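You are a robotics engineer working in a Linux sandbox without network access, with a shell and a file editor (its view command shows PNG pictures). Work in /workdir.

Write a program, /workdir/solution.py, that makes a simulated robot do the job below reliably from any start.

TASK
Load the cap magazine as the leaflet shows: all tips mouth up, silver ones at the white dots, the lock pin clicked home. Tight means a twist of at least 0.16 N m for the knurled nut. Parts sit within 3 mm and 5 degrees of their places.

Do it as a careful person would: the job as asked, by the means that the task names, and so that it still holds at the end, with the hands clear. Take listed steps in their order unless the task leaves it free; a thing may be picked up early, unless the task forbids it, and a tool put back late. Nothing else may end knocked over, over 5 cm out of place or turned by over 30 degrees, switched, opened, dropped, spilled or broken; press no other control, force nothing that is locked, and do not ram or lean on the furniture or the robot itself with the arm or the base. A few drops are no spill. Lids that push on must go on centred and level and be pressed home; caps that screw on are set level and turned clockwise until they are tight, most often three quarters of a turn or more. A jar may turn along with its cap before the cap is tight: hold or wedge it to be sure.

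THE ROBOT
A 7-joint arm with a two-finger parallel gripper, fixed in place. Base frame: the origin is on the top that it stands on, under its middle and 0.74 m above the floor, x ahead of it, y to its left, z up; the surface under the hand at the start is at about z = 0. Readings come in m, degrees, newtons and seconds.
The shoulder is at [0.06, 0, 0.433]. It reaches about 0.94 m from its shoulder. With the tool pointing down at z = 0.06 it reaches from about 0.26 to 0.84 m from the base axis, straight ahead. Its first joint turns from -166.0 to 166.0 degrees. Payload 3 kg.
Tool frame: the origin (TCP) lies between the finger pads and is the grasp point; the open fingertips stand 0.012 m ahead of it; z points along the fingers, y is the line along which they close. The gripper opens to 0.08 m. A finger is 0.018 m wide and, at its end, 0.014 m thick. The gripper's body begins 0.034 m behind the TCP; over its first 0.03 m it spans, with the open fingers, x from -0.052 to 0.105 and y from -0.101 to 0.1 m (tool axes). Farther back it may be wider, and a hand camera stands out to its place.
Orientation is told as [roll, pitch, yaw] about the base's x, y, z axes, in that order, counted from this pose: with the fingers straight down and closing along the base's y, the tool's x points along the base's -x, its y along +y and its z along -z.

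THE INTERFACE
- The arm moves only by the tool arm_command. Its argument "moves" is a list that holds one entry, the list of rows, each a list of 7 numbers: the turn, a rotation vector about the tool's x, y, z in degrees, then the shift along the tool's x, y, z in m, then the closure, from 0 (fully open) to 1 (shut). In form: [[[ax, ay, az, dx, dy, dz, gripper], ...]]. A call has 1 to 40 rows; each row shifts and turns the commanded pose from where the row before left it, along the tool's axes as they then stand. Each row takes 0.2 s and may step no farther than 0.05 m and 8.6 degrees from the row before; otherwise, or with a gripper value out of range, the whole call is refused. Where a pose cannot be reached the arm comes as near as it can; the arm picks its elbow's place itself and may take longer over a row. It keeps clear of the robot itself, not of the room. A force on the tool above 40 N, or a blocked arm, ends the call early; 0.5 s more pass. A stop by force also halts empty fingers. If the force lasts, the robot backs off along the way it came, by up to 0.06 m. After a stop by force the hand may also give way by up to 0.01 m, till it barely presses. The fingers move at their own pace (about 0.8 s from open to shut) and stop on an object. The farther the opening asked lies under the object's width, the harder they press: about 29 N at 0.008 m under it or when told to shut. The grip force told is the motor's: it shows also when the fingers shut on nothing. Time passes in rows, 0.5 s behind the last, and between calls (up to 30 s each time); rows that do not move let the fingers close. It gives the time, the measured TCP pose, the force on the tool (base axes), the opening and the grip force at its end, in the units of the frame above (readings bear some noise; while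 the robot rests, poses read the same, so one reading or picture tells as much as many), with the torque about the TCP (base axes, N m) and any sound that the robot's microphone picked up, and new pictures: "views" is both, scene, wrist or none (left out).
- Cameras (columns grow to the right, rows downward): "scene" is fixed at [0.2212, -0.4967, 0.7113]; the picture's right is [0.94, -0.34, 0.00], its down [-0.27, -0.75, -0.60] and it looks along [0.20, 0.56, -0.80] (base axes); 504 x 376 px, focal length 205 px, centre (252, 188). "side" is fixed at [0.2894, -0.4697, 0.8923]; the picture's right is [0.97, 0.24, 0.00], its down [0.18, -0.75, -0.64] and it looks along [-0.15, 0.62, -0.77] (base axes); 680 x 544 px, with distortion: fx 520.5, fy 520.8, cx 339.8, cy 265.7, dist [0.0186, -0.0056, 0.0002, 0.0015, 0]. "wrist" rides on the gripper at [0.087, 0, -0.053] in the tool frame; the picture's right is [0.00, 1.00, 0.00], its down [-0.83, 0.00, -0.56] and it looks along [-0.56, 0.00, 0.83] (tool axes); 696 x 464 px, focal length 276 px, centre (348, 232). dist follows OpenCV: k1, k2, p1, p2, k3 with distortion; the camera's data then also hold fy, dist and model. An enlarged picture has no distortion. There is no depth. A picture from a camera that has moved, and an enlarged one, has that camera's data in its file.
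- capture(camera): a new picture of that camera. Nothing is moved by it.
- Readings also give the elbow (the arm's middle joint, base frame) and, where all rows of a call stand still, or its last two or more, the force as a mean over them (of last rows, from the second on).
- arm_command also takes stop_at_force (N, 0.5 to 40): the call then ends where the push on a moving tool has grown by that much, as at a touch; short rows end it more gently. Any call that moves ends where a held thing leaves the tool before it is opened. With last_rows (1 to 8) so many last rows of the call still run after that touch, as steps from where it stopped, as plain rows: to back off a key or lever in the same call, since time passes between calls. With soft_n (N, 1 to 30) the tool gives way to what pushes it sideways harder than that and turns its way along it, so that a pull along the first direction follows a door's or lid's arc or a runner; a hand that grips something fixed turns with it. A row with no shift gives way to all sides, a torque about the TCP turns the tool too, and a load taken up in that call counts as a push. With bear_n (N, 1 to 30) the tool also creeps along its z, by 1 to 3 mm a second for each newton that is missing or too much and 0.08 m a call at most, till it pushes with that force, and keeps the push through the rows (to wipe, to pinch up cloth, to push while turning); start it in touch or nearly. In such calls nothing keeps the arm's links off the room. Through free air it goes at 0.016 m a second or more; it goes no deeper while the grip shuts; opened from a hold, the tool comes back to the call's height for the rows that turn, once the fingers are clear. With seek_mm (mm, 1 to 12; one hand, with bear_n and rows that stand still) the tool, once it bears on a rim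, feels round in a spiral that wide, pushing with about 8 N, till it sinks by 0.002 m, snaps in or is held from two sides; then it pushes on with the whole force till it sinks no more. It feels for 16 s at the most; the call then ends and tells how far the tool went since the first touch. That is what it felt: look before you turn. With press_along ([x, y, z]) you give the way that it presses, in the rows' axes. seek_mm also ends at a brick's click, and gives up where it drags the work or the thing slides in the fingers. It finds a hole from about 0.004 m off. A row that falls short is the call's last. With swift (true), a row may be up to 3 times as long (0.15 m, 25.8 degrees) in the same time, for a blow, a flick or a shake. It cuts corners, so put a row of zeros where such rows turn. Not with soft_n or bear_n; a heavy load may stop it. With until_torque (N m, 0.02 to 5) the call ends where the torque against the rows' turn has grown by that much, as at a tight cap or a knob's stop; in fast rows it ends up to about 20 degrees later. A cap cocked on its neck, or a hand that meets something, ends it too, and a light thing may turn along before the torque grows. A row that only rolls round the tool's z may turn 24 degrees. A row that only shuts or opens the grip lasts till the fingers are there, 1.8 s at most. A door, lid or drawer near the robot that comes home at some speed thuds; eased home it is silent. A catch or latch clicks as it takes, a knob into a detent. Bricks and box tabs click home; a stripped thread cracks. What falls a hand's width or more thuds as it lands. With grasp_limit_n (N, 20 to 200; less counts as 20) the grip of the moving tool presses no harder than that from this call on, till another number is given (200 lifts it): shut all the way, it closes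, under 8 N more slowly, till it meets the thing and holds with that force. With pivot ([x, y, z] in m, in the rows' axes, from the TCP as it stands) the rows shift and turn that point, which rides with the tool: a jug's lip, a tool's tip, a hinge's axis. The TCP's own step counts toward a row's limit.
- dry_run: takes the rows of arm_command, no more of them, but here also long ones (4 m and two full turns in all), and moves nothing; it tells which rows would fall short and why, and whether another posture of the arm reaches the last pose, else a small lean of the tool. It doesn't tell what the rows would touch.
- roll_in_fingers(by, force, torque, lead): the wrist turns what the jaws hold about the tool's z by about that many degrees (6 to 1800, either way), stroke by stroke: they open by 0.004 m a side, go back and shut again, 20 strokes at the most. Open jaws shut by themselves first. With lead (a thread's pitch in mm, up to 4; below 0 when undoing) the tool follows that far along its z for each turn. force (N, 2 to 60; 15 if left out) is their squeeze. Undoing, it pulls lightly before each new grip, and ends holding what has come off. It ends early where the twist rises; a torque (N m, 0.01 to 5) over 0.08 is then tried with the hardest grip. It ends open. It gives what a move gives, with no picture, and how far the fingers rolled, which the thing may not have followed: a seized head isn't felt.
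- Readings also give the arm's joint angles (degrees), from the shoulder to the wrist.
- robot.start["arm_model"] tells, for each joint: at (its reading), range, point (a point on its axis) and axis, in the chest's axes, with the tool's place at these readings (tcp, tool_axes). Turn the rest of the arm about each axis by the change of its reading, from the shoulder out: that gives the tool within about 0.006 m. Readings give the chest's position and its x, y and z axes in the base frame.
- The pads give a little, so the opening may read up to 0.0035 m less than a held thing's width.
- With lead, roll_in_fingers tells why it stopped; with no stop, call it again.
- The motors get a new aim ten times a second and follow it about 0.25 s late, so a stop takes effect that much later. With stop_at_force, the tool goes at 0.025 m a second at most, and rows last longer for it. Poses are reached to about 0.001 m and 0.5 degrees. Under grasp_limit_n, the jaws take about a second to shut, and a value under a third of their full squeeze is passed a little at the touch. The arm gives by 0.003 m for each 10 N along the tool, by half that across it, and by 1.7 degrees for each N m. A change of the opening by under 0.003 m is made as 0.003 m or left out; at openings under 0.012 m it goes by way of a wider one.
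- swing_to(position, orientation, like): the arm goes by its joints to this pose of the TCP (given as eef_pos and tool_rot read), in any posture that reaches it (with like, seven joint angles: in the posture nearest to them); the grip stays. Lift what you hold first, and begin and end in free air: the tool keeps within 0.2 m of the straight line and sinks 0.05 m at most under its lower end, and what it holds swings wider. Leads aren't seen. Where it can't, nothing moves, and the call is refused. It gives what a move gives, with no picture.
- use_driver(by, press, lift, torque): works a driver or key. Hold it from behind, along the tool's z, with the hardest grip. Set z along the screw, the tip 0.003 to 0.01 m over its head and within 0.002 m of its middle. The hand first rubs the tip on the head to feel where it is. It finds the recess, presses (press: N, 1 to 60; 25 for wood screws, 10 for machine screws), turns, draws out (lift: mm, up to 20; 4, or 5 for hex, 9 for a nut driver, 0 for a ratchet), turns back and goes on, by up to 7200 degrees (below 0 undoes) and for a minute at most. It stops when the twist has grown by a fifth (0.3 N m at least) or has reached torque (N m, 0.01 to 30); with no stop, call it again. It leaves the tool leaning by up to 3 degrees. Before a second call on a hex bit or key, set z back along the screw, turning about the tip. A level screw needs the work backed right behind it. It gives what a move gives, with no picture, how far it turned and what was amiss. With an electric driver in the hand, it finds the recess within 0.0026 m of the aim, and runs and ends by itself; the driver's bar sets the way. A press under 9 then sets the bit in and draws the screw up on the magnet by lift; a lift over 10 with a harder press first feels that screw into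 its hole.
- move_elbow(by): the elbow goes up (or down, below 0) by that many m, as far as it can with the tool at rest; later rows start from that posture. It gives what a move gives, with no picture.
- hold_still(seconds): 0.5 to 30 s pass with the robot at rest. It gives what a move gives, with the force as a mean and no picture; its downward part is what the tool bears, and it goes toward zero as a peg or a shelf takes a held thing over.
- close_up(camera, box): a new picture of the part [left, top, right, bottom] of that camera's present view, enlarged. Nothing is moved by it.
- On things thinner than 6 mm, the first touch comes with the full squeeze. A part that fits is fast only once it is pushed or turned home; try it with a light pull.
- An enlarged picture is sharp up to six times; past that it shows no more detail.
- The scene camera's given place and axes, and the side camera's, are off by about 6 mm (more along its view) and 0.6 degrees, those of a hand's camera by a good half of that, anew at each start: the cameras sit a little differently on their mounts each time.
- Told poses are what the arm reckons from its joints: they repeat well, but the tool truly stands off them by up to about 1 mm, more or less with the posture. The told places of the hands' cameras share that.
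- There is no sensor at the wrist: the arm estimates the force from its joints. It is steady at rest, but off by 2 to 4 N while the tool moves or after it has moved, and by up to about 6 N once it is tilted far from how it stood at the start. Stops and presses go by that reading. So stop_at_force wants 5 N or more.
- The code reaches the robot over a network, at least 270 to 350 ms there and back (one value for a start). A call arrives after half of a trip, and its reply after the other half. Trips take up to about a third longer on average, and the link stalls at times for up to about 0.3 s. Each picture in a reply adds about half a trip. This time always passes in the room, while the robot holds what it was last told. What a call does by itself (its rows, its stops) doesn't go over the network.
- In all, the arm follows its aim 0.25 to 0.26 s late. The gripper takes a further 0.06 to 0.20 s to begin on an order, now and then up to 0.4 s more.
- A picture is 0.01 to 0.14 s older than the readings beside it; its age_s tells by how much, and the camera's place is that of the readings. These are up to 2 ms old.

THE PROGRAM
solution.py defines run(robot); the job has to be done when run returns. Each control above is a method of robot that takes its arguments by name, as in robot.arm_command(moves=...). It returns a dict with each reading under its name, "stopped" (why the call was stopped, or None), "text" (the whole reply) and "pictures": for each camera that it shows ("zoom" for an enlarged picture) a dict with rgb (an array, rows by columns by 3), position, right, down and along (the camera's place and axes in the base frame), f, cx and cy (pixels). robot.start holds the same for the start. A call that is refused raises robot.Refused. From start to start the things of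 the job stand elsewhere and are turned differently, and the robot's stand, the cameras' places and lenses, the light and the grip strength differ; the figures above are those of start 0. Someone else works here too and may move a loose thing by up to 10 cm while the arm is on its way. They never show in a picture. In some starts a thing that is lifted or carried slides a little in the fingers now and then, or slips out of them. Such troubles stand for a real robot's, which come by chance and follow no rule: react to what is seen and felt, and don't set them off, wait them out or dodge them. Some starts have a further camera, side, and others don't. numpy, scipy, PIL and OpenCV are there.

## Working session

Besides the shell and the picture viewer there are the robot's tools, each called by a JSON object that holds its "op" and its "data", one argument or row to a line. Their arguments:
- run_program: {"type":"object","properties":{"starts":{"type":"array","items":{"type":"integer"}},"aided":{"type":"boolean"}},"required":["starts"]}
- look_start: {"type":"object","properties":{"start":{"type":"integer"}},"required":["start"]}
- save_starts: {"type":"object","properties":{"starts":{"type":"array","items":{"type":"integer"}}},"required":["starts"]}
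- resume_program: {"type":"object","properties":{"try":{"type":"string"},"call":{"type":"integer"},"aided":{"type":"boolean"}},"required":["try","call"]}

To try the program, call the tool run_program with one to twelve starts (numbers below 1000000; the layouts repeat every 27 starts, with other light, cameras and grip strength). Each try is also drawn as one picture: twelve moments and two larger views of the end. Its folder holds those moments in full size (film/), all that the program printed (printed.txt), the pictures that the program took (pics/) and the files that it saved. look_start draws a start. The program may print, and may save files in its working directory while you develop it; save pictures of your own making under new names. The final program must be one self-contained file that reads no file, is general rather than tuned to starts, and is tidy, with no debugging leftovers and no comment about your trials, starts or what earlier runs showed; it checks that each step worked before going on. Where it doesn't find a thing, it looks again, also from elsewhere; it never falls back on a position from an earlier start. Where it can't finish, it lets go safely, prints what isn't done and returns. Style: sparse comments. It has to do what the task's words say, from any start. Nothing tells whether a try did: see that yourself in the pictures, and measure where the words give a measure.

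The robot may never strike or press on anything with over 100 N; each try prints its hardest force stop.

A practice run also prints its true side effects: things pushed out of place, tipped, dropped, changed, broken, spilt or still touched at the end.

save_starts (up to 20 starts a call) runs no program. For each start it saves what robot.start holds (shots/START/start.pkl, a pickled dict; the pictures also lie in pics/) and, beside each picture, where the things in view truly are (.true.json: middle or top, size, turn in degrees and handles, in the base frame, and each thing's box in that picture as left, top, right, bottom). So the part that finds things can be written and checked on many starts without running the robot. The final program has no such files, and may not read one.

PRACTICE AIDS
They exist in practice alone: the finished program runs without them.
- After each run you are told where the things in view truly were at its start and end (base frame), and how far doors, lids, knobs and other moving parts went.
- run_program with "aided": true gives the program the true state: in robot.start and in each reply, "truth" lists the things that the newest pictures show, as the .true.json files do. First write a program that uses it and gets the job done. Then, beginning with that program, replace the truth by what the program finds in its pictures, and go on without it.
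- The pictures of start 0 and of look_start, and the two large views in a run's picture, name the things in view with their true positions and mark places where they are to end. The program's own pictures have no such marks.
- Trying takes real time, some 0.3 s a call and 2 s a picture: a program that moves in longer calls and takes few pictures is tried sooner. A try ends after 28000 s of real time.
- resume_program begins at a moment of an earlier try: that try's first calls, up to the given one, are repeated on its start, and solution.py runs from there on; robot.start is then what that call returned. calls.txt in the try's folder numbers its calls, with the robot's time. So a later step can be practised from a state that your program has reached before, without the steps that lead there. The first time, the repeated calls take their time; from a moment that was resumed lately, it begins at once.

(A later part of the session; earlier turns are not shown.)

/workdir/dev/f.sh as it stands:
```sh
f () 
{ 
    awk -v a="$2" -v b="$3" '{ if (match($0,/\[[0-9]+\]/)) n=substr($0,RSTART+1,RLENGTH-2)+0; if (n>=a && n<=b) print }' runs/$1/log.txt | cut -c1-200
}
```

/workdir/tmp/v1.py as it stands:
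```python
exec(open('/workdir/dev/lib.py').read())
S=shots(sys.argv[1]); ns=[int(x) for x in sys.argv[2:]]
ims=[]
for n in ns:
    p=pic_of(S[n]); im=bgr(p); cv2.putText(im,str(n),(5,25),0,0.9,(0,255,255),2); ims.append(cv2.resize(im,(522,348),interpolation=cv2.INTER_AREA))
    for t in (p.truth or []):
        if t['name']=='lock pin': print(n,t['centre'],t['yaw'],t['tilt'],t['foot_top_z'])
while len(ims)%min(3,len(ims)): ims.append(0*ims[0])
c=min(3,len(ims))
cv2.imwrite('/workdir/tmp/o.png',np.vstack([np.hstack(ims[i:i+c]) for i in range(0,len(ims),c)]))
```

```bash
cd /workdir && . dev/f.sh; sed -i 's/cut -c1-200/cut -c1-${4:-200}/' dev/f.sh; . dev/f.sh; f 031_start5 470 512 500; echo; f 031_start24 594 720 220
```

```text
drift[472] t710.5 real428 cover[274.4, 299.1, 51.0]
  fit[473] cover up q0.77 [274.3, 298.7, 51.0] yaw-89.9 tint [ 0.31  0.5  -0.02] | knurled nut d1.3 yaw-29.0 tilt2 z0.124
  -> [-0.4, -0.2, 0.4] q0.78
  hold[476] nut moved [0.0, 0.0, -0.1] turned [-0.  -0.1 -0. ] now [-0.2, -0.2, 7.3] q0.85/0.85 gap 29.2
sink[483] t723.7 real434 [273.7, 299.2, 94.1]   0.004
  [484] t725.5 [274.0, 300.0, 95.1] F [0.8, 2.3, -0.5] gap 28.8 stopped in row 3: FORCE; 
  -> True
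  [495] t803.0 [275.0, 299.7, 90.0] F [0.6, 1.0, -0.4] gap 44.8 fingers rolled: 980.0 | strokes: 6
  [496] t865.0 [275.0, 299.3, 86.0] F [0.3, 0.7, -0.6] gap 44.8 fingers rolled: 900.0 | strokes: 6
  [497] t933.2 [274.8, 298.7, 85.2] F [0.9, 1.2, -1.2] gap 45.2 fingers rolled: 900.0 | strokes: 6
  [498] t1004.8 [274.9, 299.4, 85.3] F [0.3, 0.6, -0.7] gap 44.8 fingers rolled: 900.0 | strokes: 6
  [499] t1075.1 [275.2, 298.8, 88.3] F [1.7, 2.6, 0.3] gap 30.0 stopped: the force on the tool passed its limit at 40 N (the readings are from after the stop); the commanded pose is now the measured one | fingers rolled: 852.0 | strokes: 6
let_go[499] t1075.1 real570 
  TROUBLE in install[502]: the nut does not get tight
inspect[504] t1082.2 real572
seated[506] t1086.6 real573 nut[274.4, 299.1, 69.0]
  fit[507] nut up q0.54 [274.7, 299.6, 69.0] yaw-89.8 tint [-1.34  0.46 -0.11] | pocket wheel d0.5 yaw-89.0 tilt0 z0.026
  -> NOT SEEN
survey[507] real574
scan[509] t1091.2 real575
identify[510] t1091.2 real575 [270.6, 620.3, 12.0] 
  fit[511] long block up q0.98 [259.4, 619.1, 0.0] yaw-89.9 tint [-0.41  0.38 -0.04] | copper tip block d1.1 yaw-90.0 tilt0 z0.0
  fit[511] square block up q0.68 [279.6, 619.2, 0.0] yaw0.1 tint [-0.41  0.38 -0.04] | copper tip block d19.6 yaw-90.0 tilt0 z0.0
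  fit[511] pin block up q0.29 [270.5, 603.8, 0.0] yaw0.2 tint [-0.39  0.38 -0.04] | copper tip block d19.3 yaw-90.0 tilt0 z0.0
  -> long block
  fit[512] tip up q0.55 [219.2, 638.9, 4.0] yaw0.0 tint [-1.12  0.41 -0.04] | copper tip block d45.0 yaw-90.0 tilt0 z0.0
  fit[512] tip up q0.56 [258.1, 639.0, 4.0] yaw0.0 tint [-1.1   0.42 -0.04] | copper tip block d19.1 yaw-90.0 tilt0 z0.0
  fit[512] tip up q0.62 [297.2, 639.0, 4.0] yaw0.0 tint [-1.14  0.42 -0.04] | copper tip block d41.8 yaw-90.0 tilt0 z0.0
  fit[512] tip up q0.59 [219.3, 600.1, 4.0] yaw0.0 tint [-1.09  0.41 -0.04] | copper tip block d45.3 yaw-90.0 tilt0 z0.0
  fit[512] tip up q0.59 [258.3, 599.9, 4.0] yaw0.0 tint [-1.1   0.42 -0.04] | copper tip block d20.1 yaw-90.0 tilt0 z0.0
  fit[512] tip up q0.62 [297.2, 600.0, 4.0] yaw0.0 tint [-1.1   0.42 -0.04] | copper tip block d42.2 yaw-90.0 tilt0 z0.0

  fit[594] tip up q0.59 [238.0, 62.0, 4.0] yaw0.0 tint [-0.72  0.41 -0.03] | coated tip block d28.4 yaw-90.0 tilt0 z0.0
  fit[594] tip up q0.58 [237.8, 100.3, 4.0] yaw0.0 tint [-0.77  0.41 -0.03] | coated tip block d30.1 yaw-90.0 tilt0 z0.0
  fit[594] tip up q0.41 [278.0, 61.4, 4.0] yaw0.0 tint [-0.67  0.41 -0.03] | coated tip block d25.9 yaw-90.0 tilt0 z0.0
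  fit[594] tip up q0.53 [276.7, 100.4, 4.0] yaw0.0 tint [-0.69  0.41 -0.03] | coated tip block d26.4 yaw-90.0 tilt0 z0.0
  missing [] loose 6 offset [ 1.16 -4.05 -2.74 -0.49 -0.08  0.19] at [86.8, 0.0, -53.4]
install[594] t880.4 real603 cover[273.8, 399.4, 51.0]
inspect[594] t880.4 real603
drift[596] t885.7 real604 wheel[273.8, 399.4, 26.0]
  fit[597] wheel up q0.81 [272.4, 400.2, 26.0] yaw-91.1 tint [-0.64  0.5  -0.03] | pocket wheel d2.6 yaw-91.0 tilt0 z0.026
  -> [-1.1, 0.8, 3.6] q0.71
seated[597] t885.7 real605 silver tip[287.6, 354.5, 26.0]
  fit[598] tip up q0.71 [286.7, 355.5, 26.0] yaw0.0 tint [ 0.17  0.4  -0.  ] | silver tip d2.4 yaw117.0 tilt0 z0.026
  -> [286.7, 355.5, 26.0] yaw0.0
seated[598] t885.7 real605 silver tip[312.2, 426.4, 26.0]
  fit[599] tip up q0.83 [310.8, 427.5, 26.0] yaw0.0 tint [ 0.29  0.43 -0.02] | silver tip d2.3 yaw21.0 tilt0 z0.026
  -> [310.8, 427.5, 26.0] yaw0.0
seated[599] t885.7 real606 silver tip[289.0, 443.9, 26.0]
  fit[600] tip up q0.88 [287.4, 445.0, 26.0] yaw0.0 tint [ 0.43  0.44 -0.02] | silver tip d1.6 yaw-180.0 tilt0 z0.026
  -> [287.4, 445.0, 26.0] yaw0.0
seated[600] t885.7 real607 silver tip[226.8, 400.2, 26.0]
  fit[601] tip up q0.76 [225.1, 400.9, 26.0] yaw0.0 tint [ 0.42  0.45 -0.02] | silver tip d2.1 yaw-26.0 tilt0 z0.026
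  -> [225.1, 400.9, 26.0] yaw0.0
seated[601] t885.7 real607 copper tip[311.4, 371.2, 26.0]
  fit[602] tip up q0.83 [309.7, 372.2, 26.0] yaw0.0 tint [-0.19  1.86 -0.04] | copper tip d2.3 yaw73.0 tilt0 z0.026
  -> [309.7, 372.2, 26.0] yaw0.0
seated[602] t885.7 real608 copper tip[320.8, 398.7, 26.0]
  fit[603] tip up q0.90 [319.2, 399.5, 26.0] yaw0.0 tint [-0.26  2.   -0.05] | copper tip d1.9 yaw-116.0 tilt0 z0.026
  -> [319.2, 399.5, 26.0] yaw0.0
seated[603] t885.7 real608 copper tip[260.0, 444.4, 26.0]
  fit[604] tip up q0.85 [258.1, 445.1, 26.0] yaw0.0 tint [ 0.07  1.79 -0.04] | copper tip d1.9 yaw44.0 tilt0 z0.026
  -> [258.1, 445.1, 26.0] yaw0.0
seated[604] t885.7 real609 copper tip[236.2, 427.7, 26.0]
  fit[605] tip up q0.80 [234.5, 428.7, 26.0] yaw0.0 tint [-0.33  1.93 -0.09] | copper tip d2.6 yaw35.0 tilt0 z0.026
  -> [234.5, 428.7, 26.0] yaw0.0
seated[605] t885.7 real609 copper tip[235.3, 372.4, 26.0]
  fit[606] tip up q0.79 [233.7, 373.8, 26.0] yaw0.0 tint [-0.34  1.9  -0.08] | copper tip d2.4 yaw67.0 tilt0 z0.026
  -> [233.7, 373.8, 26.0] yaw0.0
seated[606] t885.7 real610 copper tip[258.5, 355.0, 26.0]
  fit[607] tip up q0.72 [259.3, 355.4, 26.0] yaw0.0 tint [-0.07  1.99 -0.02] | copper tip d0.5 yaw-75.0 tilt11 z0.025
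  -> [259.3, 355.4, 26.0] yaw0.0
seated[607] t885.7 real611 cover[273.8, 399.4, 51.0]
  fit[608] cover up q0.42 [273.1, 400.3, 51.0] yaw-90.4 tint [-0.74  0.5  -0.03] | pocket wheel d1.9 yaw-91.0 tilt0 z0.026
  -> NOT SEEN
straighten_wheel[608] t885.7 real611
take[608] t885.7 real615 cover[223.4, 215.6, 0.0] 
  come[609] to [223.4, 215.6, 17.8] yaw-180 tilt0 cost42 way [60.0, 0.0, 35.0] q [  48.   33.  -14.  140. -135.  -11.   -8.]
  posture is [  35.9   35.9    2.8  145.8 -133.8    2.1   -7.9]
  fit[614] cover up q0.82 [228.6, 218.4, 0.0] yaw-156.7 tint [ 0.17  0.36 -0.01] | drum cover d18.2 yaw-157.0 tilt0 z0.0
  TROUBLE in take[615]: the cover has shifted
  TROUBLE in install[615]: the cover has shifted
install[615] t909.4 real620 cover[273.8, 399.4, 51.0]
inspect[615] t909.4 real620
drift[618] t916.5 real622 wheel[273.8, 399.4, 26.0]
  fit[619] wheel up q0.81 [272.5, 400.3, 26.0] yaw-91.1 tint [-0.64  0.5  -0.02] | pocket wheel d2.5 yaw-91.0 tilt0 z0.026
  -> [-0.9, 0.9, 3.6] q0.71
seated[619] t916.5 real622 silver tip[287.6, 354.5, 26.0]
  fit[620] tip up q0.70 [286.9, 355.6, 26.0] yaw0.0 tint [ 0.17  0.4  -0.01] | silver tip d2.2 yaw117.0 tilt0 z0.026
  -> [286.9, 355.6, 26.0] yaw0.0
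seated[620] t916.5 real623 silver tip[312.2, 426.4, 26.0]
  fit[621] tip up q0.84 [310.9, 427.6, 26.0] yaw0.0 tint [ 0.3   0.43 -0.02] | silver tip d2.2 yaw21.0 tilt0 z0.026
  -> [310.9, 427.6, 26.0] yaw0.0
seated[621] t916.5 real623 silver tip[289.0, 443.9, 26.0]
  fit[622] tip up q0.84 [287.5, 445.2, 26.0] yaw0.0 tint [ 0.42  0.45 -0.03] | silver tip d1.5 yaw-180.0 tilt0 z0.026
  -> [287.5, 445.2, 26.0] yaw0.0
seated[622] t916.5 real624 silver tip[226.8, 400.2, 26.0]
  fit[623] tip up q0.76 [225.3, 400.8, 26.0] yaw0.0 tint [ 0.43  0.46 -0.02] | silver tip d1.9 yaw-26.0 tilt0 z0.026
  -> [225.3, 400.8, 26.0] yaw0.0
seated[623] t916.5 real624 copper tip[311.4, 371.2, 26.0]
  fit[624] tip up q0.85 [309.8, 372.2, 26.0] yaw0.0 tint [-0.2   1.88 -0.04] | copper tip d2.2 yaw73.0 tilt0 z0.026
  -> [309.8, 372.2, 26.0] yaw0.0
seated[624] t916.5 real625 copper tip[320.8, 398.7, 26.0]
  fit[625] tip up q0.89 [319.3, 399.6, 26.0] yaw0.0 tint [-0.26  1.99 -0.05] | copper tip d1.8 yaw-116.0 tilt0 z0.026
  -> [319.3, 399.6, 26.0] yaw0.0
seated[625] t916.5 real625 copper tip[260.0, 444.4, 26.0]
  fit[626] tip up q0.84 [258.3, 445.1, 26.0] yaw0.0 tint [ 0.07  1.78 -0.05] | copper tip d1.7 yaw44.0 tilt0 z0.026
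  -> [258.3, 445.1, 26.0] yaw0.0
seated[626] t916.5 real626 copper tip[236.2, 427.7, 26.0]
  fit[627] tip up q0.78 [234.6, 428.6, 26.0] yaw0.0 tint [-0.31  1.94 -0.09] | copper tip d2.5 yaw35.0 tilt0 z0.026
  -> [234.6, 428.6, 26.0] yaw0.0
seated[627] t916.5 real626 copper tip[235.3, 372.4, 26.0]
  fit[628] tip up q0.82 [233.8, 374.0, 26.0] yaw0.0 tint [-0.34  1.89 -0.08] | copper tip d2.4 yaw67.0 tilt0 z0.026
  -> [233.8, 374.0, 26.0] yaw0.0
seated[628] t916.5 real627 copper tip[258.6, 355.0, 26.0]
  fit[629] tip up q0.74 [259.5, 355.4, 26.0] yaw0.0 tint [-0.07  2.03 -0.02] | copper tip d0.6 yaw-75.0 tilt11 z0.025
  -> [259.5, 355.4, 26.0] yaw0.0
seated[629] t916.5 real627 cover[273.8, 399.4, 51.0]
  fit[630] cover up q0.41 [273.1, 400.2, 51.0] yaw-90.7 tint [-0.73  0.5  -0.04] | pocket wheel d1.9 yaw-91.0 tilt0 z0.026
  -> NOT SEEN
straighten_wheel[630] t916.5 real628
take[630] t916.5 real631 cover[228.6, 218.4, 0.0] 
  come[630] to [228.6, 218.4, 17.8] yaw-170 tilt0 cost42 way [60.0, 0.0, 35.0] q [  49.   33.  -15.  139. -136.  -12.  -17.]
  posture is [  37.7   36.     1.2  144.8 -134.2    1.   -17.1]
  fit[635] cover up q0.85 [228.6, 218.8, 0.0] yaw-156.9 tint [ 0.15  0.35 -0.01] | drum cover d18.3 yaw-157.0 tilt0 z0.0
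  [640] t944.5 [257.9, 217.9, 65.2] F [-1.1, 4.0, -1.4] gap 0.0 stopped in row 6: the held thing left the tool; the commanded pose is now the measured one
  TROUBLE in take[641]: the cover slipped out of the fingers
  TROUBLE in install[641]: the cover slipped out of the fingers
inspect[642] t947.1 real638
drift[645] t954.2 real640 wheel[273.8, 399.4, 26.0]
  fit[646] wheel up q0.82 [272.5, 400.0, 26.0] yaw-91.1 tint [-0.63  0.5  -0.03] | pocket wheel d2.5 yaw-91.0 tilt0 z0.026
  -> [-1.0, 0.6, 3.7] q0.70
seated[646] t954.2 real641 silver tip[287.6, 354.5, 26.0]
  fit[647] tip up q0.71 [286.8, 355.3, 26.0] yaw0.0 tint [ 0.18  0.39 -0.01] | silver tip d2.3 yaw117.0 tilt0 z0.026
  -> [286.8, 355.3, 26.0] yaw0.0
seated[647] t954.2 real642 silver tip[312.2, 426.4, 26.0]
  fit[648] tip up q0.84 [310.8, 427.4, 26.0] yaw0.0 tint [ 0.3   0.43 -0.02] | silver tip d2.2 yaw21.0 tilt0 z0.026
  -> [310.8, 427.4, 26.0] yaw0.0
seated[648] t954.2 real642 silver tip[289.0, 443.9, 26.0]
  fit[649] tip up q0.82 [287.4, 444.9, 26.0] yaw0.0 tint [ 0.43  0.45 -0.02] | silver tip d1.6 yaw-180.0 tilt0 z0.026
  -> [287.4, 444.9, 26.0] yaw0.0
seated[649] t954.2 real643 silver tip[226.8, 400.2, 26.0]
  fit[650] tip up q0.73 [225.2, 400.6, 26.0] yaw0.0 tint [ 0.42  0.45 -0.02] | silver tip d1.9 yaw-26.0 tilt0 z0.026
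  -> [225.2, 400.6, 26.0] yaw0.0
seated[650] t954.2 real643 copper tip[311.4, 371.2, 26.0]
  fit[651] tip up q0.83 [309.7, 372.0, 26.0] yaw0.0 tint [-0.19  1.84 -0.04] | copper tip d2.3 yaw73.0 tilt0 z0.026
  -> [309.7, 372.0, 26.0] yaw0.0
seated[651] t954.2 real644 copper tip[320.8, 398.7, 26.0]
  fit[652] tip up q0.90 [319.3, 399.3, 26.0] yaw0.0 tint [-0.26  2.   -0.05] | copper tip d1.8 yaw-116.0 tilt0 z0.026
  -> [319.3, 399.3, 26.0] yaw0.0
seated[652] t954.2 real644 copper tip[260.0, 444.4, 26.0]
  fit[653] tip up q0.84 [258.2, 444.9, 26.0] yaw0.0 tint [ 0.07  1.76 -0.04] | copper tip d1.8 yaw44.0 tilt0 z0.026
  -> [258.2, 444.9, 26.0] yaw0.0
seated[653] t954.2 real645 copper tip[236.2, 427.7, 26.0]
  fit[654] tip up q0.79 [234.5, 428.5, 26.0] yaw0.0 tint [-0.35  1.95 -0.09] | copper tip d2.5 yaw35.0 tilt0 z0.026
  -> [234.5, 428.5, 26.0] yaw0.0
seated[654] t954.2 real645 copper tip[235.3, 372.4, 26.0]
  fit[655] tip up q0.81 [233.7, 373.6, 26.0] yaw0.0 tint [-0.28  1.91 -0.08] | copper tip d2.4 yaw67.0 tilt0 z0.026
  -> [233.7, 373.6, 26.0] yaw0.0
seated[655] t954.2 real646 copper tip[258.5, 355.0, 26.0]
  fit[656] tip up q0.70 [259.3, 355.1, 26.0] yaw0.0 tint [-0.06  2.01 -0.02] | copper tip d0.3 yaw-75.0 tilt11 z0.025
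  -> [259.3, 355.1, 26.0] yaw0.0
seated[656] t954.2 real646 cover[273.8, 399.4, 51.0]
  fit[657] cover up q0.39 [273.3, 399.9, 51.0] yaw-90.4 tint [-0.75  0.5  -0.04] | pocket wheel d1.7 yaw-91.0 tilt0 z0.026
  -> NOT SEEN
survey[657] real647
scan[659] t964.7 real648
identify[660] t964.7 real649 [255.8, 718.2, 12.0] 
  fit[661] cover up q0.23 [257.3, 737.2, 0.0] yaw-39.3 tint [-0.42  0.4  -0.04] | copper tip block d17.4 yaw-90.0 tilt0 z0.0
  fit[661] long block up q0.98 [258.0, 717.7, 0.0] yaw90.0 tint [-0.44  0.4  -0.05] | copper tip block d3.0 yaw-90.0 tilt0 z0.0
  fit[661] square block up q0.31 [245.9, 717.7, 0.0] yaw-0.1 tint [-0.42  0.4  -0.05] | copper tip block d14.3 yaw-90.0 tilt0 z0.0
  fit[661] pin block up q0.29 [244.7, 732.5, 0.0] yaw0.2 tint [-0.42  0.4  -0.05] | copper tip block d19.7 yaw-90.0 tilt0 z0.0
  -> long block
  fit[662] tip up q0.68 [294.1, 696.8, 4.0] yaw0.0 tint [-1.24  0.44 -0.04] | copper tip block d41.2 yaw-90.0 tilt0 z0.0
  fit[662] tip up q0.61 [254.7, 696.6, 4.0] yaw0.0 tint [-1.16  0.44 -0.04] | copper tip block d24.0 yaw-90.0 tilt0 z0.0
  fit[662] tip up q0.62 [216.0, 696.8, 4.0] yaw0.0 tint [-1.12  0.45 -0.04] | copper tip block d49.7 yaw-90.0 tilt0 z0.0
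  fit[662] tip up q0.69 [294.0, 735.7, 4.0] yaw0.0 tint [-1.27  0.43 -0.04] | copper tip block d37.4 yaw-90.0 tilt0 z0.0
  fit[662] tip up q0.64 [255.1, 735.8, 4.0] yaw0.0 tint [-1.25  0.44 -0.04] | copper tip block d16.6 yaw-90.0 tilt0 z0.0
  fit[662] tip up q0.60 [215.7, 735.5, 4.0] yaw0.0 tint [-1.17  0.44 -0.04] | copper tip block d46.9 yaw-90.0 tilt0 z0.0
identify[662] t964.7 real650 [380.3, 548.7, 12.0] 
  fit[663] silver tip up q0.12 [374.9, 547.1, 0.0] yaw0.0 tint [-0.92  0.38 -0.07] | knurled nut d9.0 yaw-169.0 tilt0 z0.0
  fit[663] silver tip lying q0.39 [375.5, 542.9, 8.0] yaw44.0 tint [-0.91  0.38 -0.08] | knurled nut d2.1 yaw-169.0 tilt0 z0.0
  fit[663] cover up q0.22 [380.6, 548.6, 0.0] yaw-150.8 tint [-0.01  0.03 -0.  ] | knurled nut d3.4 yaw-169.0 tilt0 z0.0
  fit[663] nut up q0.73 [382.1, 547.9, 0.0] yaw0.0 tint [-0.91  0.39 -0.07] | knurled nut d3.2 yaw-169.0 tilt0 z0.0
  fit[663] pin lying q0.23 [385.9, 530.1, 8.0] yaw69.2 tint [-0.91  0.4  -0.07] | knurled nut d13.9 yaw-169.0 tilt0 z0.0
  fit[663] pin block up q0.23 [370.5, 549.6, 0.0] yaw43.7 tint [-0.7   0.38 -0.02] | knurled nut d12.6 yaw-169.0 tilt0 z0.0
  -> nut
identify[663] t964.7 real651 [218.3, 266.7, 12.0] 
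  fit[664] silver tip up q0.03 [214.1, 280.4, 0.0] yaw0.0 tint [ 0.06  0.29 -0.01] | drum cover d71.1 yaw-160.0 tilt0 z0.0
  fit[664] silver tip lying q0.27 [219.2, 267.4, 8.0] yaw-150.6 tint [ 0.22  0.29 -0.02] | drum cover d53.5 yaw-160.0 tilt0 z0.0
  fit[664] cover up q0.14 [213.6, 268.2, 0.0] yaw93.2 tint [ 0.18  0.3  -0.02] | drum cover d59.1 yaw-160.0 tilt0 z0.0
  fit[664] pin lying q0.13 [202.2, 259.0, 8.0] yaw22.3 tint [ 0.22  0.29 -0.02] | drum cover d54.2 yaw-160.0 tilt0 z0.0
  fit[664] pin block up q0.17 [205.1, 259.8, 0.0] yaw38.3 tint [ 0.21  0.29 -0.02] | drum cover d53.3 yaw-160.0 tilt0 z0.0
  -> nothing
identify[664] t964.7 real652 [246.8, 269.7, 12.0] 
  fit[665] silver tip up q0.06 [250.3, 282.1, 0.0] yaw0.0 tint [-0.04  0.29 -0.02] | copper tip d73.4 yaw-75.0 tilt11 z0.025
  fit[665] silver tip lying q0.26 [241.0, 269.4, 8.0] yaw-20.5 tint [ 0.18  0.29 -0.02] | drum cover d62.1 yaw-160.0 tilt0 z0.0
  fit[665] pin lying q0.15 [262.0, 262.1, 8.0] yaw161.9 tint [ 0.18  0.29 -0.02] | drum cover d62.3 yaw-160.0 tilt0 z0.0
  fit[665] pin block up q0.22 [253.7, 286.5, 0.0] yaw-0.1 tint [ 0.16  0.3  -0.02] | copper tip d68.7 yaw-75.0 tilt11 z0.025
  -> nothing
identify[665] t964.7 real654 [194.3, 257.7, 12.0] 
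  fit[666] silver tip up q0.15 [185.9, 262.2, 0.0] yaw0.0 tint [ 0.03  0.31 -0.02] | drum cover d64.6 yaw-160.0 tilt0 z0.0
  fit[666] silver tip lying q0.46 [200.9, 258.8, 8.0] yaw-130.5 tint [ 0.2   0.32 -0.02] | drum cover d50.1 yaw-160.0 tilt0 z0.0
  fit[666] pin lying q0.25 [189.9, 246.4, 8.0] yaw45.6 tint [ 0.2   0.32 -0.02] | drum cover d51.1 yaw-160.0 tilt0 z0.0
  -> nothing
scan[668] t974.7 real656
identify[669] t974.7 real656 [234.4, 216.1, 12.0] 
  fit[670] cover up q0.97 [235.4, 213.6, 0.0] yaw-160.1 tint [ 0.08  0.28 -0.02] | drum cover d12.0 yaw-160.0 tilt0 z0.0
  fit[670] square block up q0.15 [209.3, 225.9, 0.0] yaw17.6 tint [ 0.08  0.29 -0.02] | drum cover d21.7 yaw-160.0 tilt0 z0.0
  -> cover
identify[670] t974.7 real657 [258.4, 78.1, 12.0] 
  fit[671] square block up q0.79 [258.6, 77.9, 0.0] yaw-0.1 tint [-0.34  0.37 -0.04] | drum cover d136.6 yaw-160.0 tilt0 z0.0
  fit[671] pin block up q0.46 [274.8, 66.5, 0.0] yaw-0.2 tint [-0.34  0.37 -0.04] | drum cover d152.2 yaw-160.0 tilt0 z0.0
  -> square block
identify[671] t974.7 real658 [360.4, 226.6, 12.0] 
  fit[672] pin block up q0.99 [359.0, 228.5, 0.0] yaw0.0 tint [-0.35  0.36 -0.04] | pin block d1.8 yaw-90.0 tilt0 z0.0
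  -> pin block
identify[672] t974.7 real658 [369.4, 292.6, 12.0] 
  fit[673] silver tip up q0.32 [363.8, 293.0, 0.0] yaw0.0 tint [-0.38  1.66 -0.52] | lock pin d16.7 yaw25.0 tilt90 z0.0
  fit[673] silver tip lying q0.85 [358.6, 285.7, 8.0] yaw26.3 tint [-0.32  1.72 -0.55] | lock pin d11.2 yaw25.0 tilt90 z0.0
  fit[673] pin lying q0.80 [379.0, 295.7, 8.0] yaw-154.0 tint [-0.32  1.74 -0.57] | lock pin d10.5 yaw25.0 tilt90 z0.0
  -> pin
scan[675] t981.1 real660
  fit[677] tip up q0.62 [238.2, 62.1, 4.0] yaw0.0 tint [-0.73  0.41 -0.03] | coated tip block d28.3 yaw-90.0 tilt0 z0.0
  fit[677] tip up q0.55 [238.2, 100.7, 4.0] yaw0.0 tint [-0.76  0.41 -0.03] | coated tip block d30.1 yaw-90.0 tilt0 z0.0
  fit[677] tip up q0.52 [276.9, 61.9, 4.0] yaw0.0 tint [-0.66  0.4  -0.03] | coated tip block d24.8 yaw-90.0 tilt0 z0.0
  fit[677] tip up q0.53 [277.0, 100.7, 4.0] yaw0.0 tint [-0.69  0.41 -0.03] | coated tip block d26.8 yaw-90.0 tilt0 z0.0
  missing [] loose 6 offset [ 1.16 -4.05 -2.74 -0.49 -0.08  0.19] at [86.8, 0.0, -53.4]
install[677] t981.1 real661 cover[273.8, 399.4, 51.0]
inspect[677] t981.1 real661
drift[679] t986.6 real663 wheel[273.8, 399.4, 26.0]
  fit[680] wheel up q0.81 [272.4, 400.0, 26.0] yaw-91.1 tint [-0.64  0.5  -0.03] | pocket wheel d2.6 yaw-91.0 tilt0 z0.026
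  -> [-1.0, 0.6, 3.8] q0.71
seated[680] t986.6 real663 silver tip[287.6, 354.5, 26.0]
  fit[681] tip up q0.70 [286.7, 355.2, 26.0] yaw0.0 tint [ 0.17  0.4  -0.  ] | silver tip d2.3 yaw117.0 tilt0 z0.026
  -> [286.7, 355.2, 26.0] yaw0.0
seated[681] t986.6 real664 silver tip[312.2, 426.5, 26.0]
  fit[682] tip up q0.86 [310.8, 427.4, 26.0] yaw0.0 tint [ 0.3   0.44 -0.02] | silver tip d2.3 yaw21.0 tilt0 z0.026
  -> [310.8, 427.4, 26.0] yaw0.0
seated[682] t986.6 real664 silver tip[289.0, 443.9, 26.0]
  fit[683] tip up q0.88 [287.3, 444.9, 26.0] yaw0.0 tint [ 0.43  0.45 -0.02] | silver tip d1.7 yaw-180.0 tilt0 z0.026
  -> [287.3, 444.9, 26.0] yaw0.0
seated[683] t986.6 real665 silver tip[226.8, 400.2, 26.0]
  fit[684] tip up q0.72 [225.1, 400.5, 26.0] yaw0.0 tint [ 0.42  0.46 -0.02] | silver tip d2.0 yaw-26.0 tilt0 z0.026
  -> [225.1, 400.5, 26.0] yaw0.0
seated[684] t986.6 real666 copper tip[311.4, 371.2, 26.0]
  fit[685] tip up q0.86 [309.7, 372.0, 26.0] yaw0.0 tint [-0.19  1.85 -0.03] | copper tip d2.3 yaw73.0 tilt0 z0.026
  -> [309.7, 372.0, 26.0] yaw0.0
seated[685] t986.6 real666 copper tip[320.8, 398.7, 26.0]
  fit[686] tip up q0.87 [319.2, 399.2, 26.0] yaw0.0 tint [-0.28  2.03 -0.05] | copper tip d1.8 yaw-116.0 tilt0 z0.026
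  -> [319.2, 399.2, 26.0] yaw0.0
seated[686] t986.6 real667 copper tip[260.0, 444.3, 26.0]
  fit[687] tip up q0.85 [258.1, 444.9, 26.0] yaw0.0 tint [ 0.06  1.8  -0.04] | copper tip d1.9 yaw44.0 tilt0 z0.026
  -> [258.1, 444.9, 26.0] yaw0.0
seated[687] t986.6 real667 copper tip[236.2, 427.6, 26.0]
  fit[688] tip up q0.78 [234.5, 428.5, 26.0] yaw0.0 tint [-0.33  1.95 -0.09] | copper tip d2.6 yaw35.0 tilt0 z0.026
  -> [234.5, 428.5, 26.0] yaw0.0
seated[688] t986.6 real668 copper tip[235.3, 372.4, 26.0]
  fit[689] tip up q0.82 [233.7, 373.5, 26.0] yaw0.0 tint [-0.32  1.9  -0.08] | copper tip d2.4 yaw67.0 tilt0 z0.026
  -> [233.7, 373.5, 26.0] yaw0.0
seated[689] t986.6 real668 copper tip[258.6, 355.0, 26.0]
  fit[690] tip up q0.70 [259.2, 355.1, 26.0] yaw0.0 tint [-0.07  2.02 -0.02] | copper tip d0.2 yaw-75.0 tilt11 z0.025
  -> [259.2, 355.1, 26.0] yaw0.0
seated[690] t986.6 real669 cover[273.8, 399.4, 51.0]
  fit[691] cover up q0.41 [272.0, 400.5, 51.0] yaw-91.6 tint [-0.74  0.51 -0.04] | pocket wheel d3.0 yaw-91.0 tilt0 z0.026
  -> NOT SEEN
straighten_wheel[691] t986.6 real669
take[691] t986.6 real673 cover[235.4, 213.6, 0.0] 
  come[692] to [235.4, 213.6, 17.8] yaw-170 tilt0 cost42 way [60.0, 0.0, 35.0] q [  48.   33.  -15.  139. -137.  -12.  -17.]
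  posture is [  36.5   36.     1.   144.7 -134.4    1.1  -18. ]
  fit[697] cover up q0.84 [240.7, 216.9, 0.0] yaw-160.3 tint [ 0.16  0.35 -0.01] | drum cover d18.1 yaw-160.0 tilt0 z0.0
  TROUBLE in take[698]: the cover has shifted
  TROUBLE in install[698]: the cover has shifted
install[698] t1010.8 real678 cover[273.8, 399.4, 51.0]
inspect[698] t1010.8 real678
drift[701] t1018.0 real680 wheel[273.8, 399.4, 26.0]
  fit[702] wheel up q0.83 [272.6, 400.3, 26.0] yaw-91.1 tint [-0.64  0.5  -0.03] | pocket wheel d2.4 yaw-91.0 tilt0 z0.026
  -> [-0.8, 0.9, 3.7] q0.70
seated[702] t1018.0 real681 silver tip[287.6, 354.5, 26.0]
  fit[703] tip up q0.72 [286.9, 355.5, 26.0] yaw0.0 tint [ 0.17  0.39 -0.  ] | silver tip d2.1 yaw117.0 tilt0 z0.026
  -> [286.9, 355.5, 26.0] yaw0.0
seated[703] t1018.0 real682 silver tip[312.2, 426.5, 26.0]
  fit[704] tip up q0.83 [311.0, 427.5, 26.0] yaw0.0 tint [ 0.3   0.43 -0.03] | silver tip d2.1 yaw21.0 tilt0 z0.026
  -> [311.0, 427.5, 26.0] yaw0.0
seated[704] t1018.0 real682 silver tip[289.0, 443.9, 26.0]
  fit[705] tip up q0.82 [287.6, 445.1, 26.0] yaw0.0 tint [ 0.42  0.45 -0.02] | silver tip d1.4 yaw-180.0 tilt0 z0.026
  -> [287.6, 445.1, 26.0] yaw0.0
seated[705] t1018.0 real683 silver tip[226.8, 400.2, 26.0]
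  fit[706] tip up q0.75 [225.4, 400.7, 26.0] yaw0.0 tint [ 0.41  0.47 -0.02] | silver tip d1.8 yaw-26.0 tilt0 z0.026
  -> [225.4, 400.7, 26.0] yaw0.0
seated[706] t1018.0 real683 copper tip[311.4, 371.2, 26.0]
  fit[707] tip up q0.82 [309.9, 372.2, 26.0] yaw0.0 tint [-0.2   1.87 -0.03] | copper tip d2.1 yaw73.0 tilt0 z0.026
  -> [309.9, 372.2, 26.0] yaw0.0
seated[707] t1018.0 real684 copper tip[320.8, 398.7, 26.0]
  fit[708] tip up q0.90 [319.4, 399.5, 26.0] yaw0.0 tint [-0.26  2.   -0.05] | copper tip d1.7 yaw-116.0 tilt0 z0.026
  -> [319.4, 399.5, 26.0] yaw0.0
seated[708] t1018.0 real684 copper tip[260.0, 444.3, 26.0]
  fit[709] tip up q0.86 [258.3, 445.1, 26.0] yaw0.0 tint [ 0.06  1.82 -0.04] | copper tip d1.7 yaw44.0 tilt0 z0.026
  -> [258.3, 445.1, 26.0] yaw0.0
seated[709] t1018.0 real685 copper tip[236.2, 427.6, 26.0]
  fit[710] tip up q0.79 [234.7, 428.7, 26.0] yaw0.0 tint [-0.44  1.95 -0.09] | copper tip d2.4 yaw35.0 tilt0 z0.026
  -> [234.7, 428.7, 26.0] yaw0.0
seated[710] t1018.0 real685 copper tip[235.3, 372.4, 26.0]
  fit[711] tip up q0.79 [233.9, 373.8, 26.0] yaw0.0 tint [-0.41  1.91 -0.08] | copper tip d2.3 yaw67.0 tilt0 z0.026
  -> [233.9, 373.8, 26.0] yaw0.0
seated[711] t1018.0 real686 copper tip[258.6, 355.0, 26.0]
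  fit[712] tip up q0.70 [259.4, 355.4, 26.0] yaw0.0 tint [-0.07  2.04 -0.02] | copper tip d0.6 yaw-75.0 tilt11 z0.025
  -> [259.4, 355.4, 26.0] yaw0.0
seated[712] t1018.0 real687 cover[273.8, 399.4, 51.0]
  fit[713] cover up q0.37 [272.7, 400.3, 51.0] yaw-89.8 tint [-0.74  0.51 -0.04] | pocket wheel d2.4 yaw-91.0 tilt0 z0.026
  -> NOT SEEN
straighten_wheel[713] t1018.0 real687
take[713] t1018.0 real691 cover[240.7, 216.9, 0.0] 
  come[713] to [240.7, 216.9, 17.8] yaw-140 tilt0 cost39 way [60.0, 0.0, 35.0] q [ 33.  34.  19. 139. 128. -13.  61.]
  posture is [ 61.3  36.5   1.2 143.1 135.4  -0.7  66.8]
  fit[718] cover up q0.86 [236.2, 218.9, 0.0] yaw-160.2 tint [ 0.24  0.37 -0.02] | drum cover d15.1 yaw-160.0 tilt0 z0.0
  TROUBLE in take[719]: the cover has shifted
  TROUBLE in install[719]: the cover has shifted
```

```bash
cd /workdir && for d in runs/02[89]* runs/03*; do n=$(grep -c 'fingers rolled' $d/log.txt 2>/dev/null); [ "$n" != "0" -a -n "$n" ] && { echo $d; grep 'fingers rolled' $d/log.txt | sed 's/F \[.*gap/gap/' | cut -c1-220; }; done; grep -n "roll_in" runs/031_start5/calls.txt | cut -c1-200
```

```text
runs/030_start15
  [487] t858.7 [274.9, 300.0, 89.2] gap 47.0 fingers rolled: 1120.0 | strokes: 7
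  [488] t923.8 [275.2, 299.6, 85.1] gap 47.4 fingers rolled: 900.0 | strokes: 6
  [489] t961.9 [275.4, 300.8, 85.7] gap 46.6 fingers rolled: 210.0 | strokes: 4 | stopped: the twist at the wrist rose to the torque asked for
runs/030_start23
  [485] t779.7 [499.9, 275.6, 91.9] gap 45.8 fingers rolled: 1120.0 | strokes: 7
  [486] t841.1 [500.1, 275.4, 89.0] gap 44.9 fingers rolled: 900.0 | strokes: 6
  [487] t909.3 [501.2, 275.6, 93.1] gap 44.7 fingers rolled: 900.0 | strokes: 6
  [488] t970.4 [500.0, 275.2, 94.9] gap 45.5 fingers rolled: 720.0 | strokes: 5
  [489] t1039.7 [500.0, 275.9, 96.5] gap 45.5 fingers rolled: 900.0 | strokes: 6
  [490] t1071.4 [503.2, 273.1, 95.4] gap 45.5 fingers rolled: 84.0 | strokes: 3 | stopped: the twist at the wrist rose to the torque asked for
runs/031_start1
  [461] t771.4 [477.2, 158.9, 93.3] gap 45.8 fingers rolled: 1010.0 | strokes: 7
  [462] t832.9 [477.8, 159.5, 91.3] gap 44.9 fingers rolled: 900.0 | strokes: 6
  [463] t870.8 [477.5, 158.7, 90.7] gap 44.7 fingers rolled: 308.0 | strokes: 4 | stopped: the twist at the wrist rose to the torque asked for
runs/031_start11
  [656] t1031.5 [548.4, 159.1, 92.0] gap 47.2 fingers rolled: 1010.0 | strokes: 7
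  [657] t1095.5 [548.8, 159.7, 89.3] gap 47.2 fingers rolled: 900.0 | strokes: 6
  [658] t1133.2 [548.7, 158.9, 89.1] gap 46.2 fingers rolled: 275.0 | strokes: 4 | stopped: the twist at the wrist rose to the torque asked for
runs/031_start5
  [495] t803.0 [275.0, 299.7, 90.0] gap 44.8 fingers rolled: 980.0 | strokes: 6
  [496] t865.0 [275.0, 299.3, 86.0] gap 44.8 fingers rolled: 900.0 | strokes: 6
  [497] t933.2 [274.8, 298.7, 85.2] gap 45.2 fingers rolled: 900.0 | strokes: 6
  [498] t1004.8 [274.9, 299.4, 85.3] gap 44.8 fingers rolled: 900.0 | strokes: 6
  [499] t1075.1 [275.2, 298.8, 88.3] gap 30.0 stopped: the force on the tool passed its limit at 40 N (the readings are from after the stop); the commanded pose is now the measured one | fingers rolled: 852.0 | strokes: 
495:495 803.0 s roll_in_fingers
496:496 865.0 s roll_in_fingers
497:497 933.2 s roll_in_fingers
498:498 1004.8 s roll_in_fingers
499:499 1075.1 s roll_in_fingers
```

```bash
cd /workdir && for d in runs/031*; do echo -n "$d: "; grep -A2 '^drift' $d/log.txt | grep -- '->' | awk '{printf "%s%s%s ", $2,$3,$4}' | cut -c1-260; echo; grep -m1 'offset' $d/log.txt | cut -c1-120; done
```

```text
runs/031_start0: [0.0,0.0,0.0] [0.1,-0.2,0.1] [0.1,0.4,0.2] [0.8,0.5,0.5] [0.4,-0.0,-0.0] [0.3,0.9,0.7] [0.0,0.5,-0.4] [0.1,-0.1,-0.3] [0.6,-0.4,0.3] [0.6,-0.3,0.1] [0.5,0.2,0.5] [0.1,-0.2,3.2] [0.7,-0.1,0.3] [0.5,-0.4,0.3] [0.6,-0.4,0.3] [0.7,-0.2,0.4] [0.3,-0.1,0.4] [0.6,-0.

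  missing [] loose 19 offset [0.02 1.24 0.44 0.13 0.23 0.09] at [86.4, 0.2, -53.5]
runs/031_start1: [0.0,0.1,0.1] [-0.5,-0.0,0.3] [-0.2,0.1,0.2] [-0.5,0.3,-0.1] [-0.5,0.5,0.1] [-0.6,0.2,0.2] [-0.5,-0.1,0.1] [-0.3,0.1,-0.0] [-0.2,0.2,0.1] [-0.5,0.4,-0.0] [-0.4,0.0,0.0] [-0.1,0.1,3.5] [-0.7,0.1,0.3] [-0.6,-0.2,0.5] [0.0,0.0,0.0] 

  missing [] loose 17 offset [ 1.46  1.32 -0.91 -0.52 -0.29 -0.06] at [86.8, -0.1, -53.5]
runs/031_start11: [0.2,-0.1,-0.5] [0.1,-0.1,0.8] [0.4,-0.4,0.9] [0.4,-0.7,0.3] [-0.0,0.1,-0.1] [0.4,0.0,0.9] [0.6,-0.2,0.7] [0.2,-0.7,0.7] [0.4,-0.3,0.8] [0.2,0.1,0.4] [-0.2,0.3,0.3] [-0.3,-0.3,0.4] [0.0,0.0,0.0] [0.0,0.1,3.1] [0.2,-0.0,0.1] [0.0,0.0,0.0] [-0.2,0.4,0.2] [0.0,0.

  missing [] loose 17 offset [-0.52  2.15 -2.53 -0.27  0.03 -0.  ] at [86.6, 0.1, -53.4]
runs/031_start2: [-0.1,-0.2,-0.1] [0.0,-0.6,0.3] [-0.0,-0.5,-0.1] [0.2,-0.5,-0.1] [-0.1,-0.2,0.6] [0.0,-0.3,0.8] [-0.1,-0.5,0.7] [-0.0,-0.6,0.8] [-0.1,-0.5,0.6] [-0.2,-0.5,0.6] [-0.2,-0.5,0.5] [0.1,-0.5,0.8] [-0.4,-0.4,0.9] 

  missing [] loose 17 offset [-1.43 -2.94 -0.2   0.16 -0.13 -0.09] at [86.6, 0.2, -53.4]
runs/031_start24: [-0.2,0.5,-0.2] [0.2,0.1,0.4] [-0.4,0.6,-0.7] [-0.2,0.5,-0.2] [0.1,0.2,-0.6] [0.1,0.5,0.5] [0.2,0.4,0.5] [-0.5,0.4,-0.1] [-1.2,0.7,3.7] [-0.5,-0.5,-0.2] [0.4,-0.4,-0.9] [-1.0,0.8,3.9] [0.0,0.0,0.0] [-1.2,0.7,3.8] [-1.1,0.8,3.6] [-0.9,0.9,3.6] [-1.0,0.6,3.7] [-

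  missing [] loose 17 offset [ 1.16 -4.05 -2.74 -0.49 -0.08  0.19] at [86.8, 0.0, -53.4]
runs/031_start5: [0.1,-0.1,0.6] [-0.1,-0.6,0.3] [-0.2,-0.7,-0.0] [0.0,-0.5,0.1] [-0.8,-0.9,-0.4] [0.2,-0.3,0.5] [-0.1,0.0,0.8] [0.3,-0.6,0.1] [0.3,-0.2,0.4] [-0.0,-1.2,0.2] [0.1,-0.5,0.7] [0.4,-0.1,2.9] [0.0,0.0,0.0] [-0.4,-0.2,0.4] 

  missing [] loose 17 offset [ 2.45  3.44  1.65  0.22 -0.34 -0.08] at [86.8, -0.2, -53.4]
runs/031_start6: [0.0,0.0,0.0] [-0.1,-0.2,0.1] [0.6,0.2,0.5] [0.5,-0.1,0.3] [0.1,-0.5,0.6] [0.1,-0.6,0.5] [-0.1,-0.5,0.5] [0.2,-0.7,0.2] [0.1,-0.7,0.6] [0.1,-0.6,0.6] [-0.1,-0.5,0.7] [-0.1,-0.5,0.4] [0.3,-0.3,0.4] 

  missing [] loose 17 offset [-0.04  1.4   4.81  0.34  0.14  0.1 ] at [86.8, -0.1, -53.5]
runs/031_start9: [0.0,0.0,-0.1] [0.4,-0.0,-0.1] [0.5,-0.4,-0.1] [0.2,0.3,-0.3] [0.1,-0.2,-0.0] [0.5,-0.3,-0.3] [0.6,-0.2,-0.2] [0.3,0.3,-0.6] [0.4,0.5,-0.5] [0.0,-0.0,0.2] [-0.0,0.1,-0.2] [-0.0,0.2,3.0] [0.1,0.1,2.9] [-0.1,-0.0,2.8] [-0.1,-0.1,2.8] [0.1,-0.2,2.9] [0.2,0.1,2.8]

  missing [] loose 17 offset [ 0.77 -3.07  6.22  0.3  -0.09 -0.1 ] at [86.3, 0.2, -53.5]
```

```bash
cd /workdir && . dev/f.sh; f 031_start0 858 890 150 | grep -v 'tip up q.*block d' | head -30; echo; f 031_start9 870 912 150 | grep -v 'tip up q\|seated\|  -> \[' | tail -22
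```

```text
scan[858] t1168.5 real731
identify[859] t1168.5 real732 [250.2, 12.8, 12.0] 
  fit[860] cover up q0.98 [250.2, 10.0, 0.0] yaw-160.1 tint [ 0.1   0.28 -0.03] | drum cover d14.1 yaw-160.0 tilt0 z0.0
  fit[860] square block up q0.09 [250.0, 37.4, 0.0] yaw-42.9 tint [ 0.09  0.29 -0.03] | drum cover d34.9 yaw-160.0 tilt0 z0.0
  -> cover
identify[860] t1168.5 real733 [259.2, -120.7, 12.0] 
  fit[861] square block up q0.80 [259.9, -119.7, 0.0] yaw-0.1 tint [-0.35  0.36 -0.03] | drum cover d126.8 yaw-160.0 tilt0 z0.0
  fit[861] pin block up q0.47 [275.9, -130.9, 0.0] yaw-0.5 tint [-0.34  0.36 -0.03] | drum cover d141.4 yaw-160.0 tilt0 z0.0
  -> square block
identify[861] t1168.5 real733 [370.2, 11.3, 12.0] 
  fit[862] nut up q0.19 [364.6, 0.7, 0.0] yaw0.0 tint [-0.34  0.34 -0.03] | pin block d10.3 yaw-75.0 tilt0 z0.0
  fit[862] pin block up q0.99 [369.4, 9.7, 0.0] yaw14.5 tint [-0.35  0.34 -0.03] | pin block d0.5 yaw-75.0 tilt0 z0.0
  -> pin block
identify[862] t1168.5 real734 [466.2, 48.8, 12.0] 
  fit[863] silver tip up q0.17 [460.7, 44.7, 0.0] yaw0.0 tint [-0.97  0.37 -0.07] | knurled nut d6.8 yaw4.0 tilt0 z0.0
  fit[863] silver tip lying q0.48 [468.9, 57.0, 8.0] yaw-107.2 tint [-0.97  0.37 -0.07] | knurled nut d4.5 yaw4.0 tilt0 z0.0
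  fit[863] nut up q0.75 [466.6, 48.9, 0.0] yaw0.0 tint [-1.02  0.37 -0.07] | knurled nut d0.6 yaw4.0 tilt0 z0.0
  fit[863] pin lying q0.18 [456.4, 38.2, 8.0] yaw46.9 tint [-0.97  0.37 -0.07] | knurled nut d5.5 yaw4.0 tilt0 z0.0
  -> nut
identify[863] t1168.5 real735 [362.7, 51.8, 12.0] 
  fit[864] silver tip up q0.40 [356.4, 56.5, 0.0] yaw0.0 tint [-0.6   1.49 -0.37] | lock pin d22.4 yaw65.0 tilt90 z-0.004
  fit[864] silver tip lying q0.93 [354.0, 54.0, 8.0] yaw-25.3 tint [-0.54  1.69 -0.52] | lock pin d10.3 yaw65.0 tilt90 z-0.004
  fit[864] pin lying q0.79 [374.6, 44.4, 8.0] yaw155.2 tint [-0.48  1.71 -0.55] | lock pin d9.6 yaw65.0 tilt90 z-0.004
  -> pin
scan[866] t1176.8 real737
scan[870] t1181.2 real740
scan[874] t1187.6 real743
identify[875] t1187.6 real744 [335.9, 509.0, 12.0] 
  fit[876] silver tip up q0.90 [326.2, 504.2, 0.0] yaw0.0 tint [-0.52  2.4  -0.06] | copper tip d12.5 yaw-101.0 tilt0 z0.015
  fit[876] silver tip lying q0.89 [319.4, 498.0, 8.0] yaw42.5 tint [-0.54  2.33 -0.06] | copper tip d16.3 yaw-101.0 tilt0 z0.015

  -> pin
identify[885] t1187.8 real767 [240.0, 95.3, 12.0] 
  fit[886] silver tip lying q0.44 [253.8, 108.9, 8.0] yaw-123.3 tint [ 0.27  0.37 -0.01] | drum cover d60.4 yaw-157.0 tilt11 z-0.004
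  -> nothing
scan[888] t1195.4 real769
identify[890] t1195.4 real770 [321.1, 124.4, 12.0] 
  fit[891] cover up q0.54 [318.9, 127.7, 0.0] yaw-153.5 tint [ 0.28  0.43 -0.02] | drum cover d18.3 yaw-157.0 tilt11 z-0.004
  -> cover
  missing [] loose 5 offset [ 0.77 -3.07  6.22  0.3  -0.09 -0.1 ] at [86.3, 0.2, -53.5]
install[891] t1195.4 real771 cover[275.6, 300.8, 51.0]
inspect[891] t1195.4 real771
drift[893] t1201.5 real772 wheel[275.6, 300.8, 26.0]
  fit[894] wheel up q0.82 [275.9, 300.9, 26.0] yaw-88.9 tint [-0.67  0.51 -0.03] | pocket wheel d1.3 yaw-89.0 tilt0 z0.026
  fit[905] cover up q0.45 [274.9, 301.0, 51.0] yaw-89.3 tint [-0.68  0.53 -0.03] | pocket wheel d1.0 yaw-89.0 tilt0 z0.026
  -> NOT SEEN
straighten_wheel[905] t1201.5 real781
take[905] t1201.5 real785 cover[318.9, 127.7, 0.0] 
  come[906] to [318.9, 127.7, 17.8] yaw-10 tilt0 cost27 way [0.0, 0.0, 35.0] q [ 27.  26.  -1. 168.  -1. -14.  37.]
  fit[910] cover up q0.31 [319.3, 122.5, 0.0] yaw-156.3 tint [ 0.38  0.39 -0.01] | drum cover d16.3 yaw-157.0 tilt11 z-0.004
  TROUBLE in take[911]: the cover is no longer where it was
  TROUBLE in install[911]: the cover is no longer where it was
END real 790
```

```bash
cd /workdir && python3 tmp/v1.py 031_start0 874 876 882 >/dev/null; cp tmp/o.png tmp/o1.png; python3 tmp/v1.py 031_start9 890 891 910 > /dev/null; python3 -c "
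import cv2,numpy as np
cv2.imwrite('tmp/o.png',np.vstack([cv2.imread('tmp/o1.png'),cv2.imread('tmp/o.png')]))"
```

```text
Traceback (most recent call last):
  File "/workdir/tmp/v1.py", line 5, in <module>
    p=pic_of(S[n]); im=bgr(p); cv2.putText(im,str(n),(5,25),0,0.9,(0,255,255),2); ims.append(cv2.resize(im,(522,348),interpolation=cv2.INTER_AREA))
             ~^^^
KeyError: 874
```

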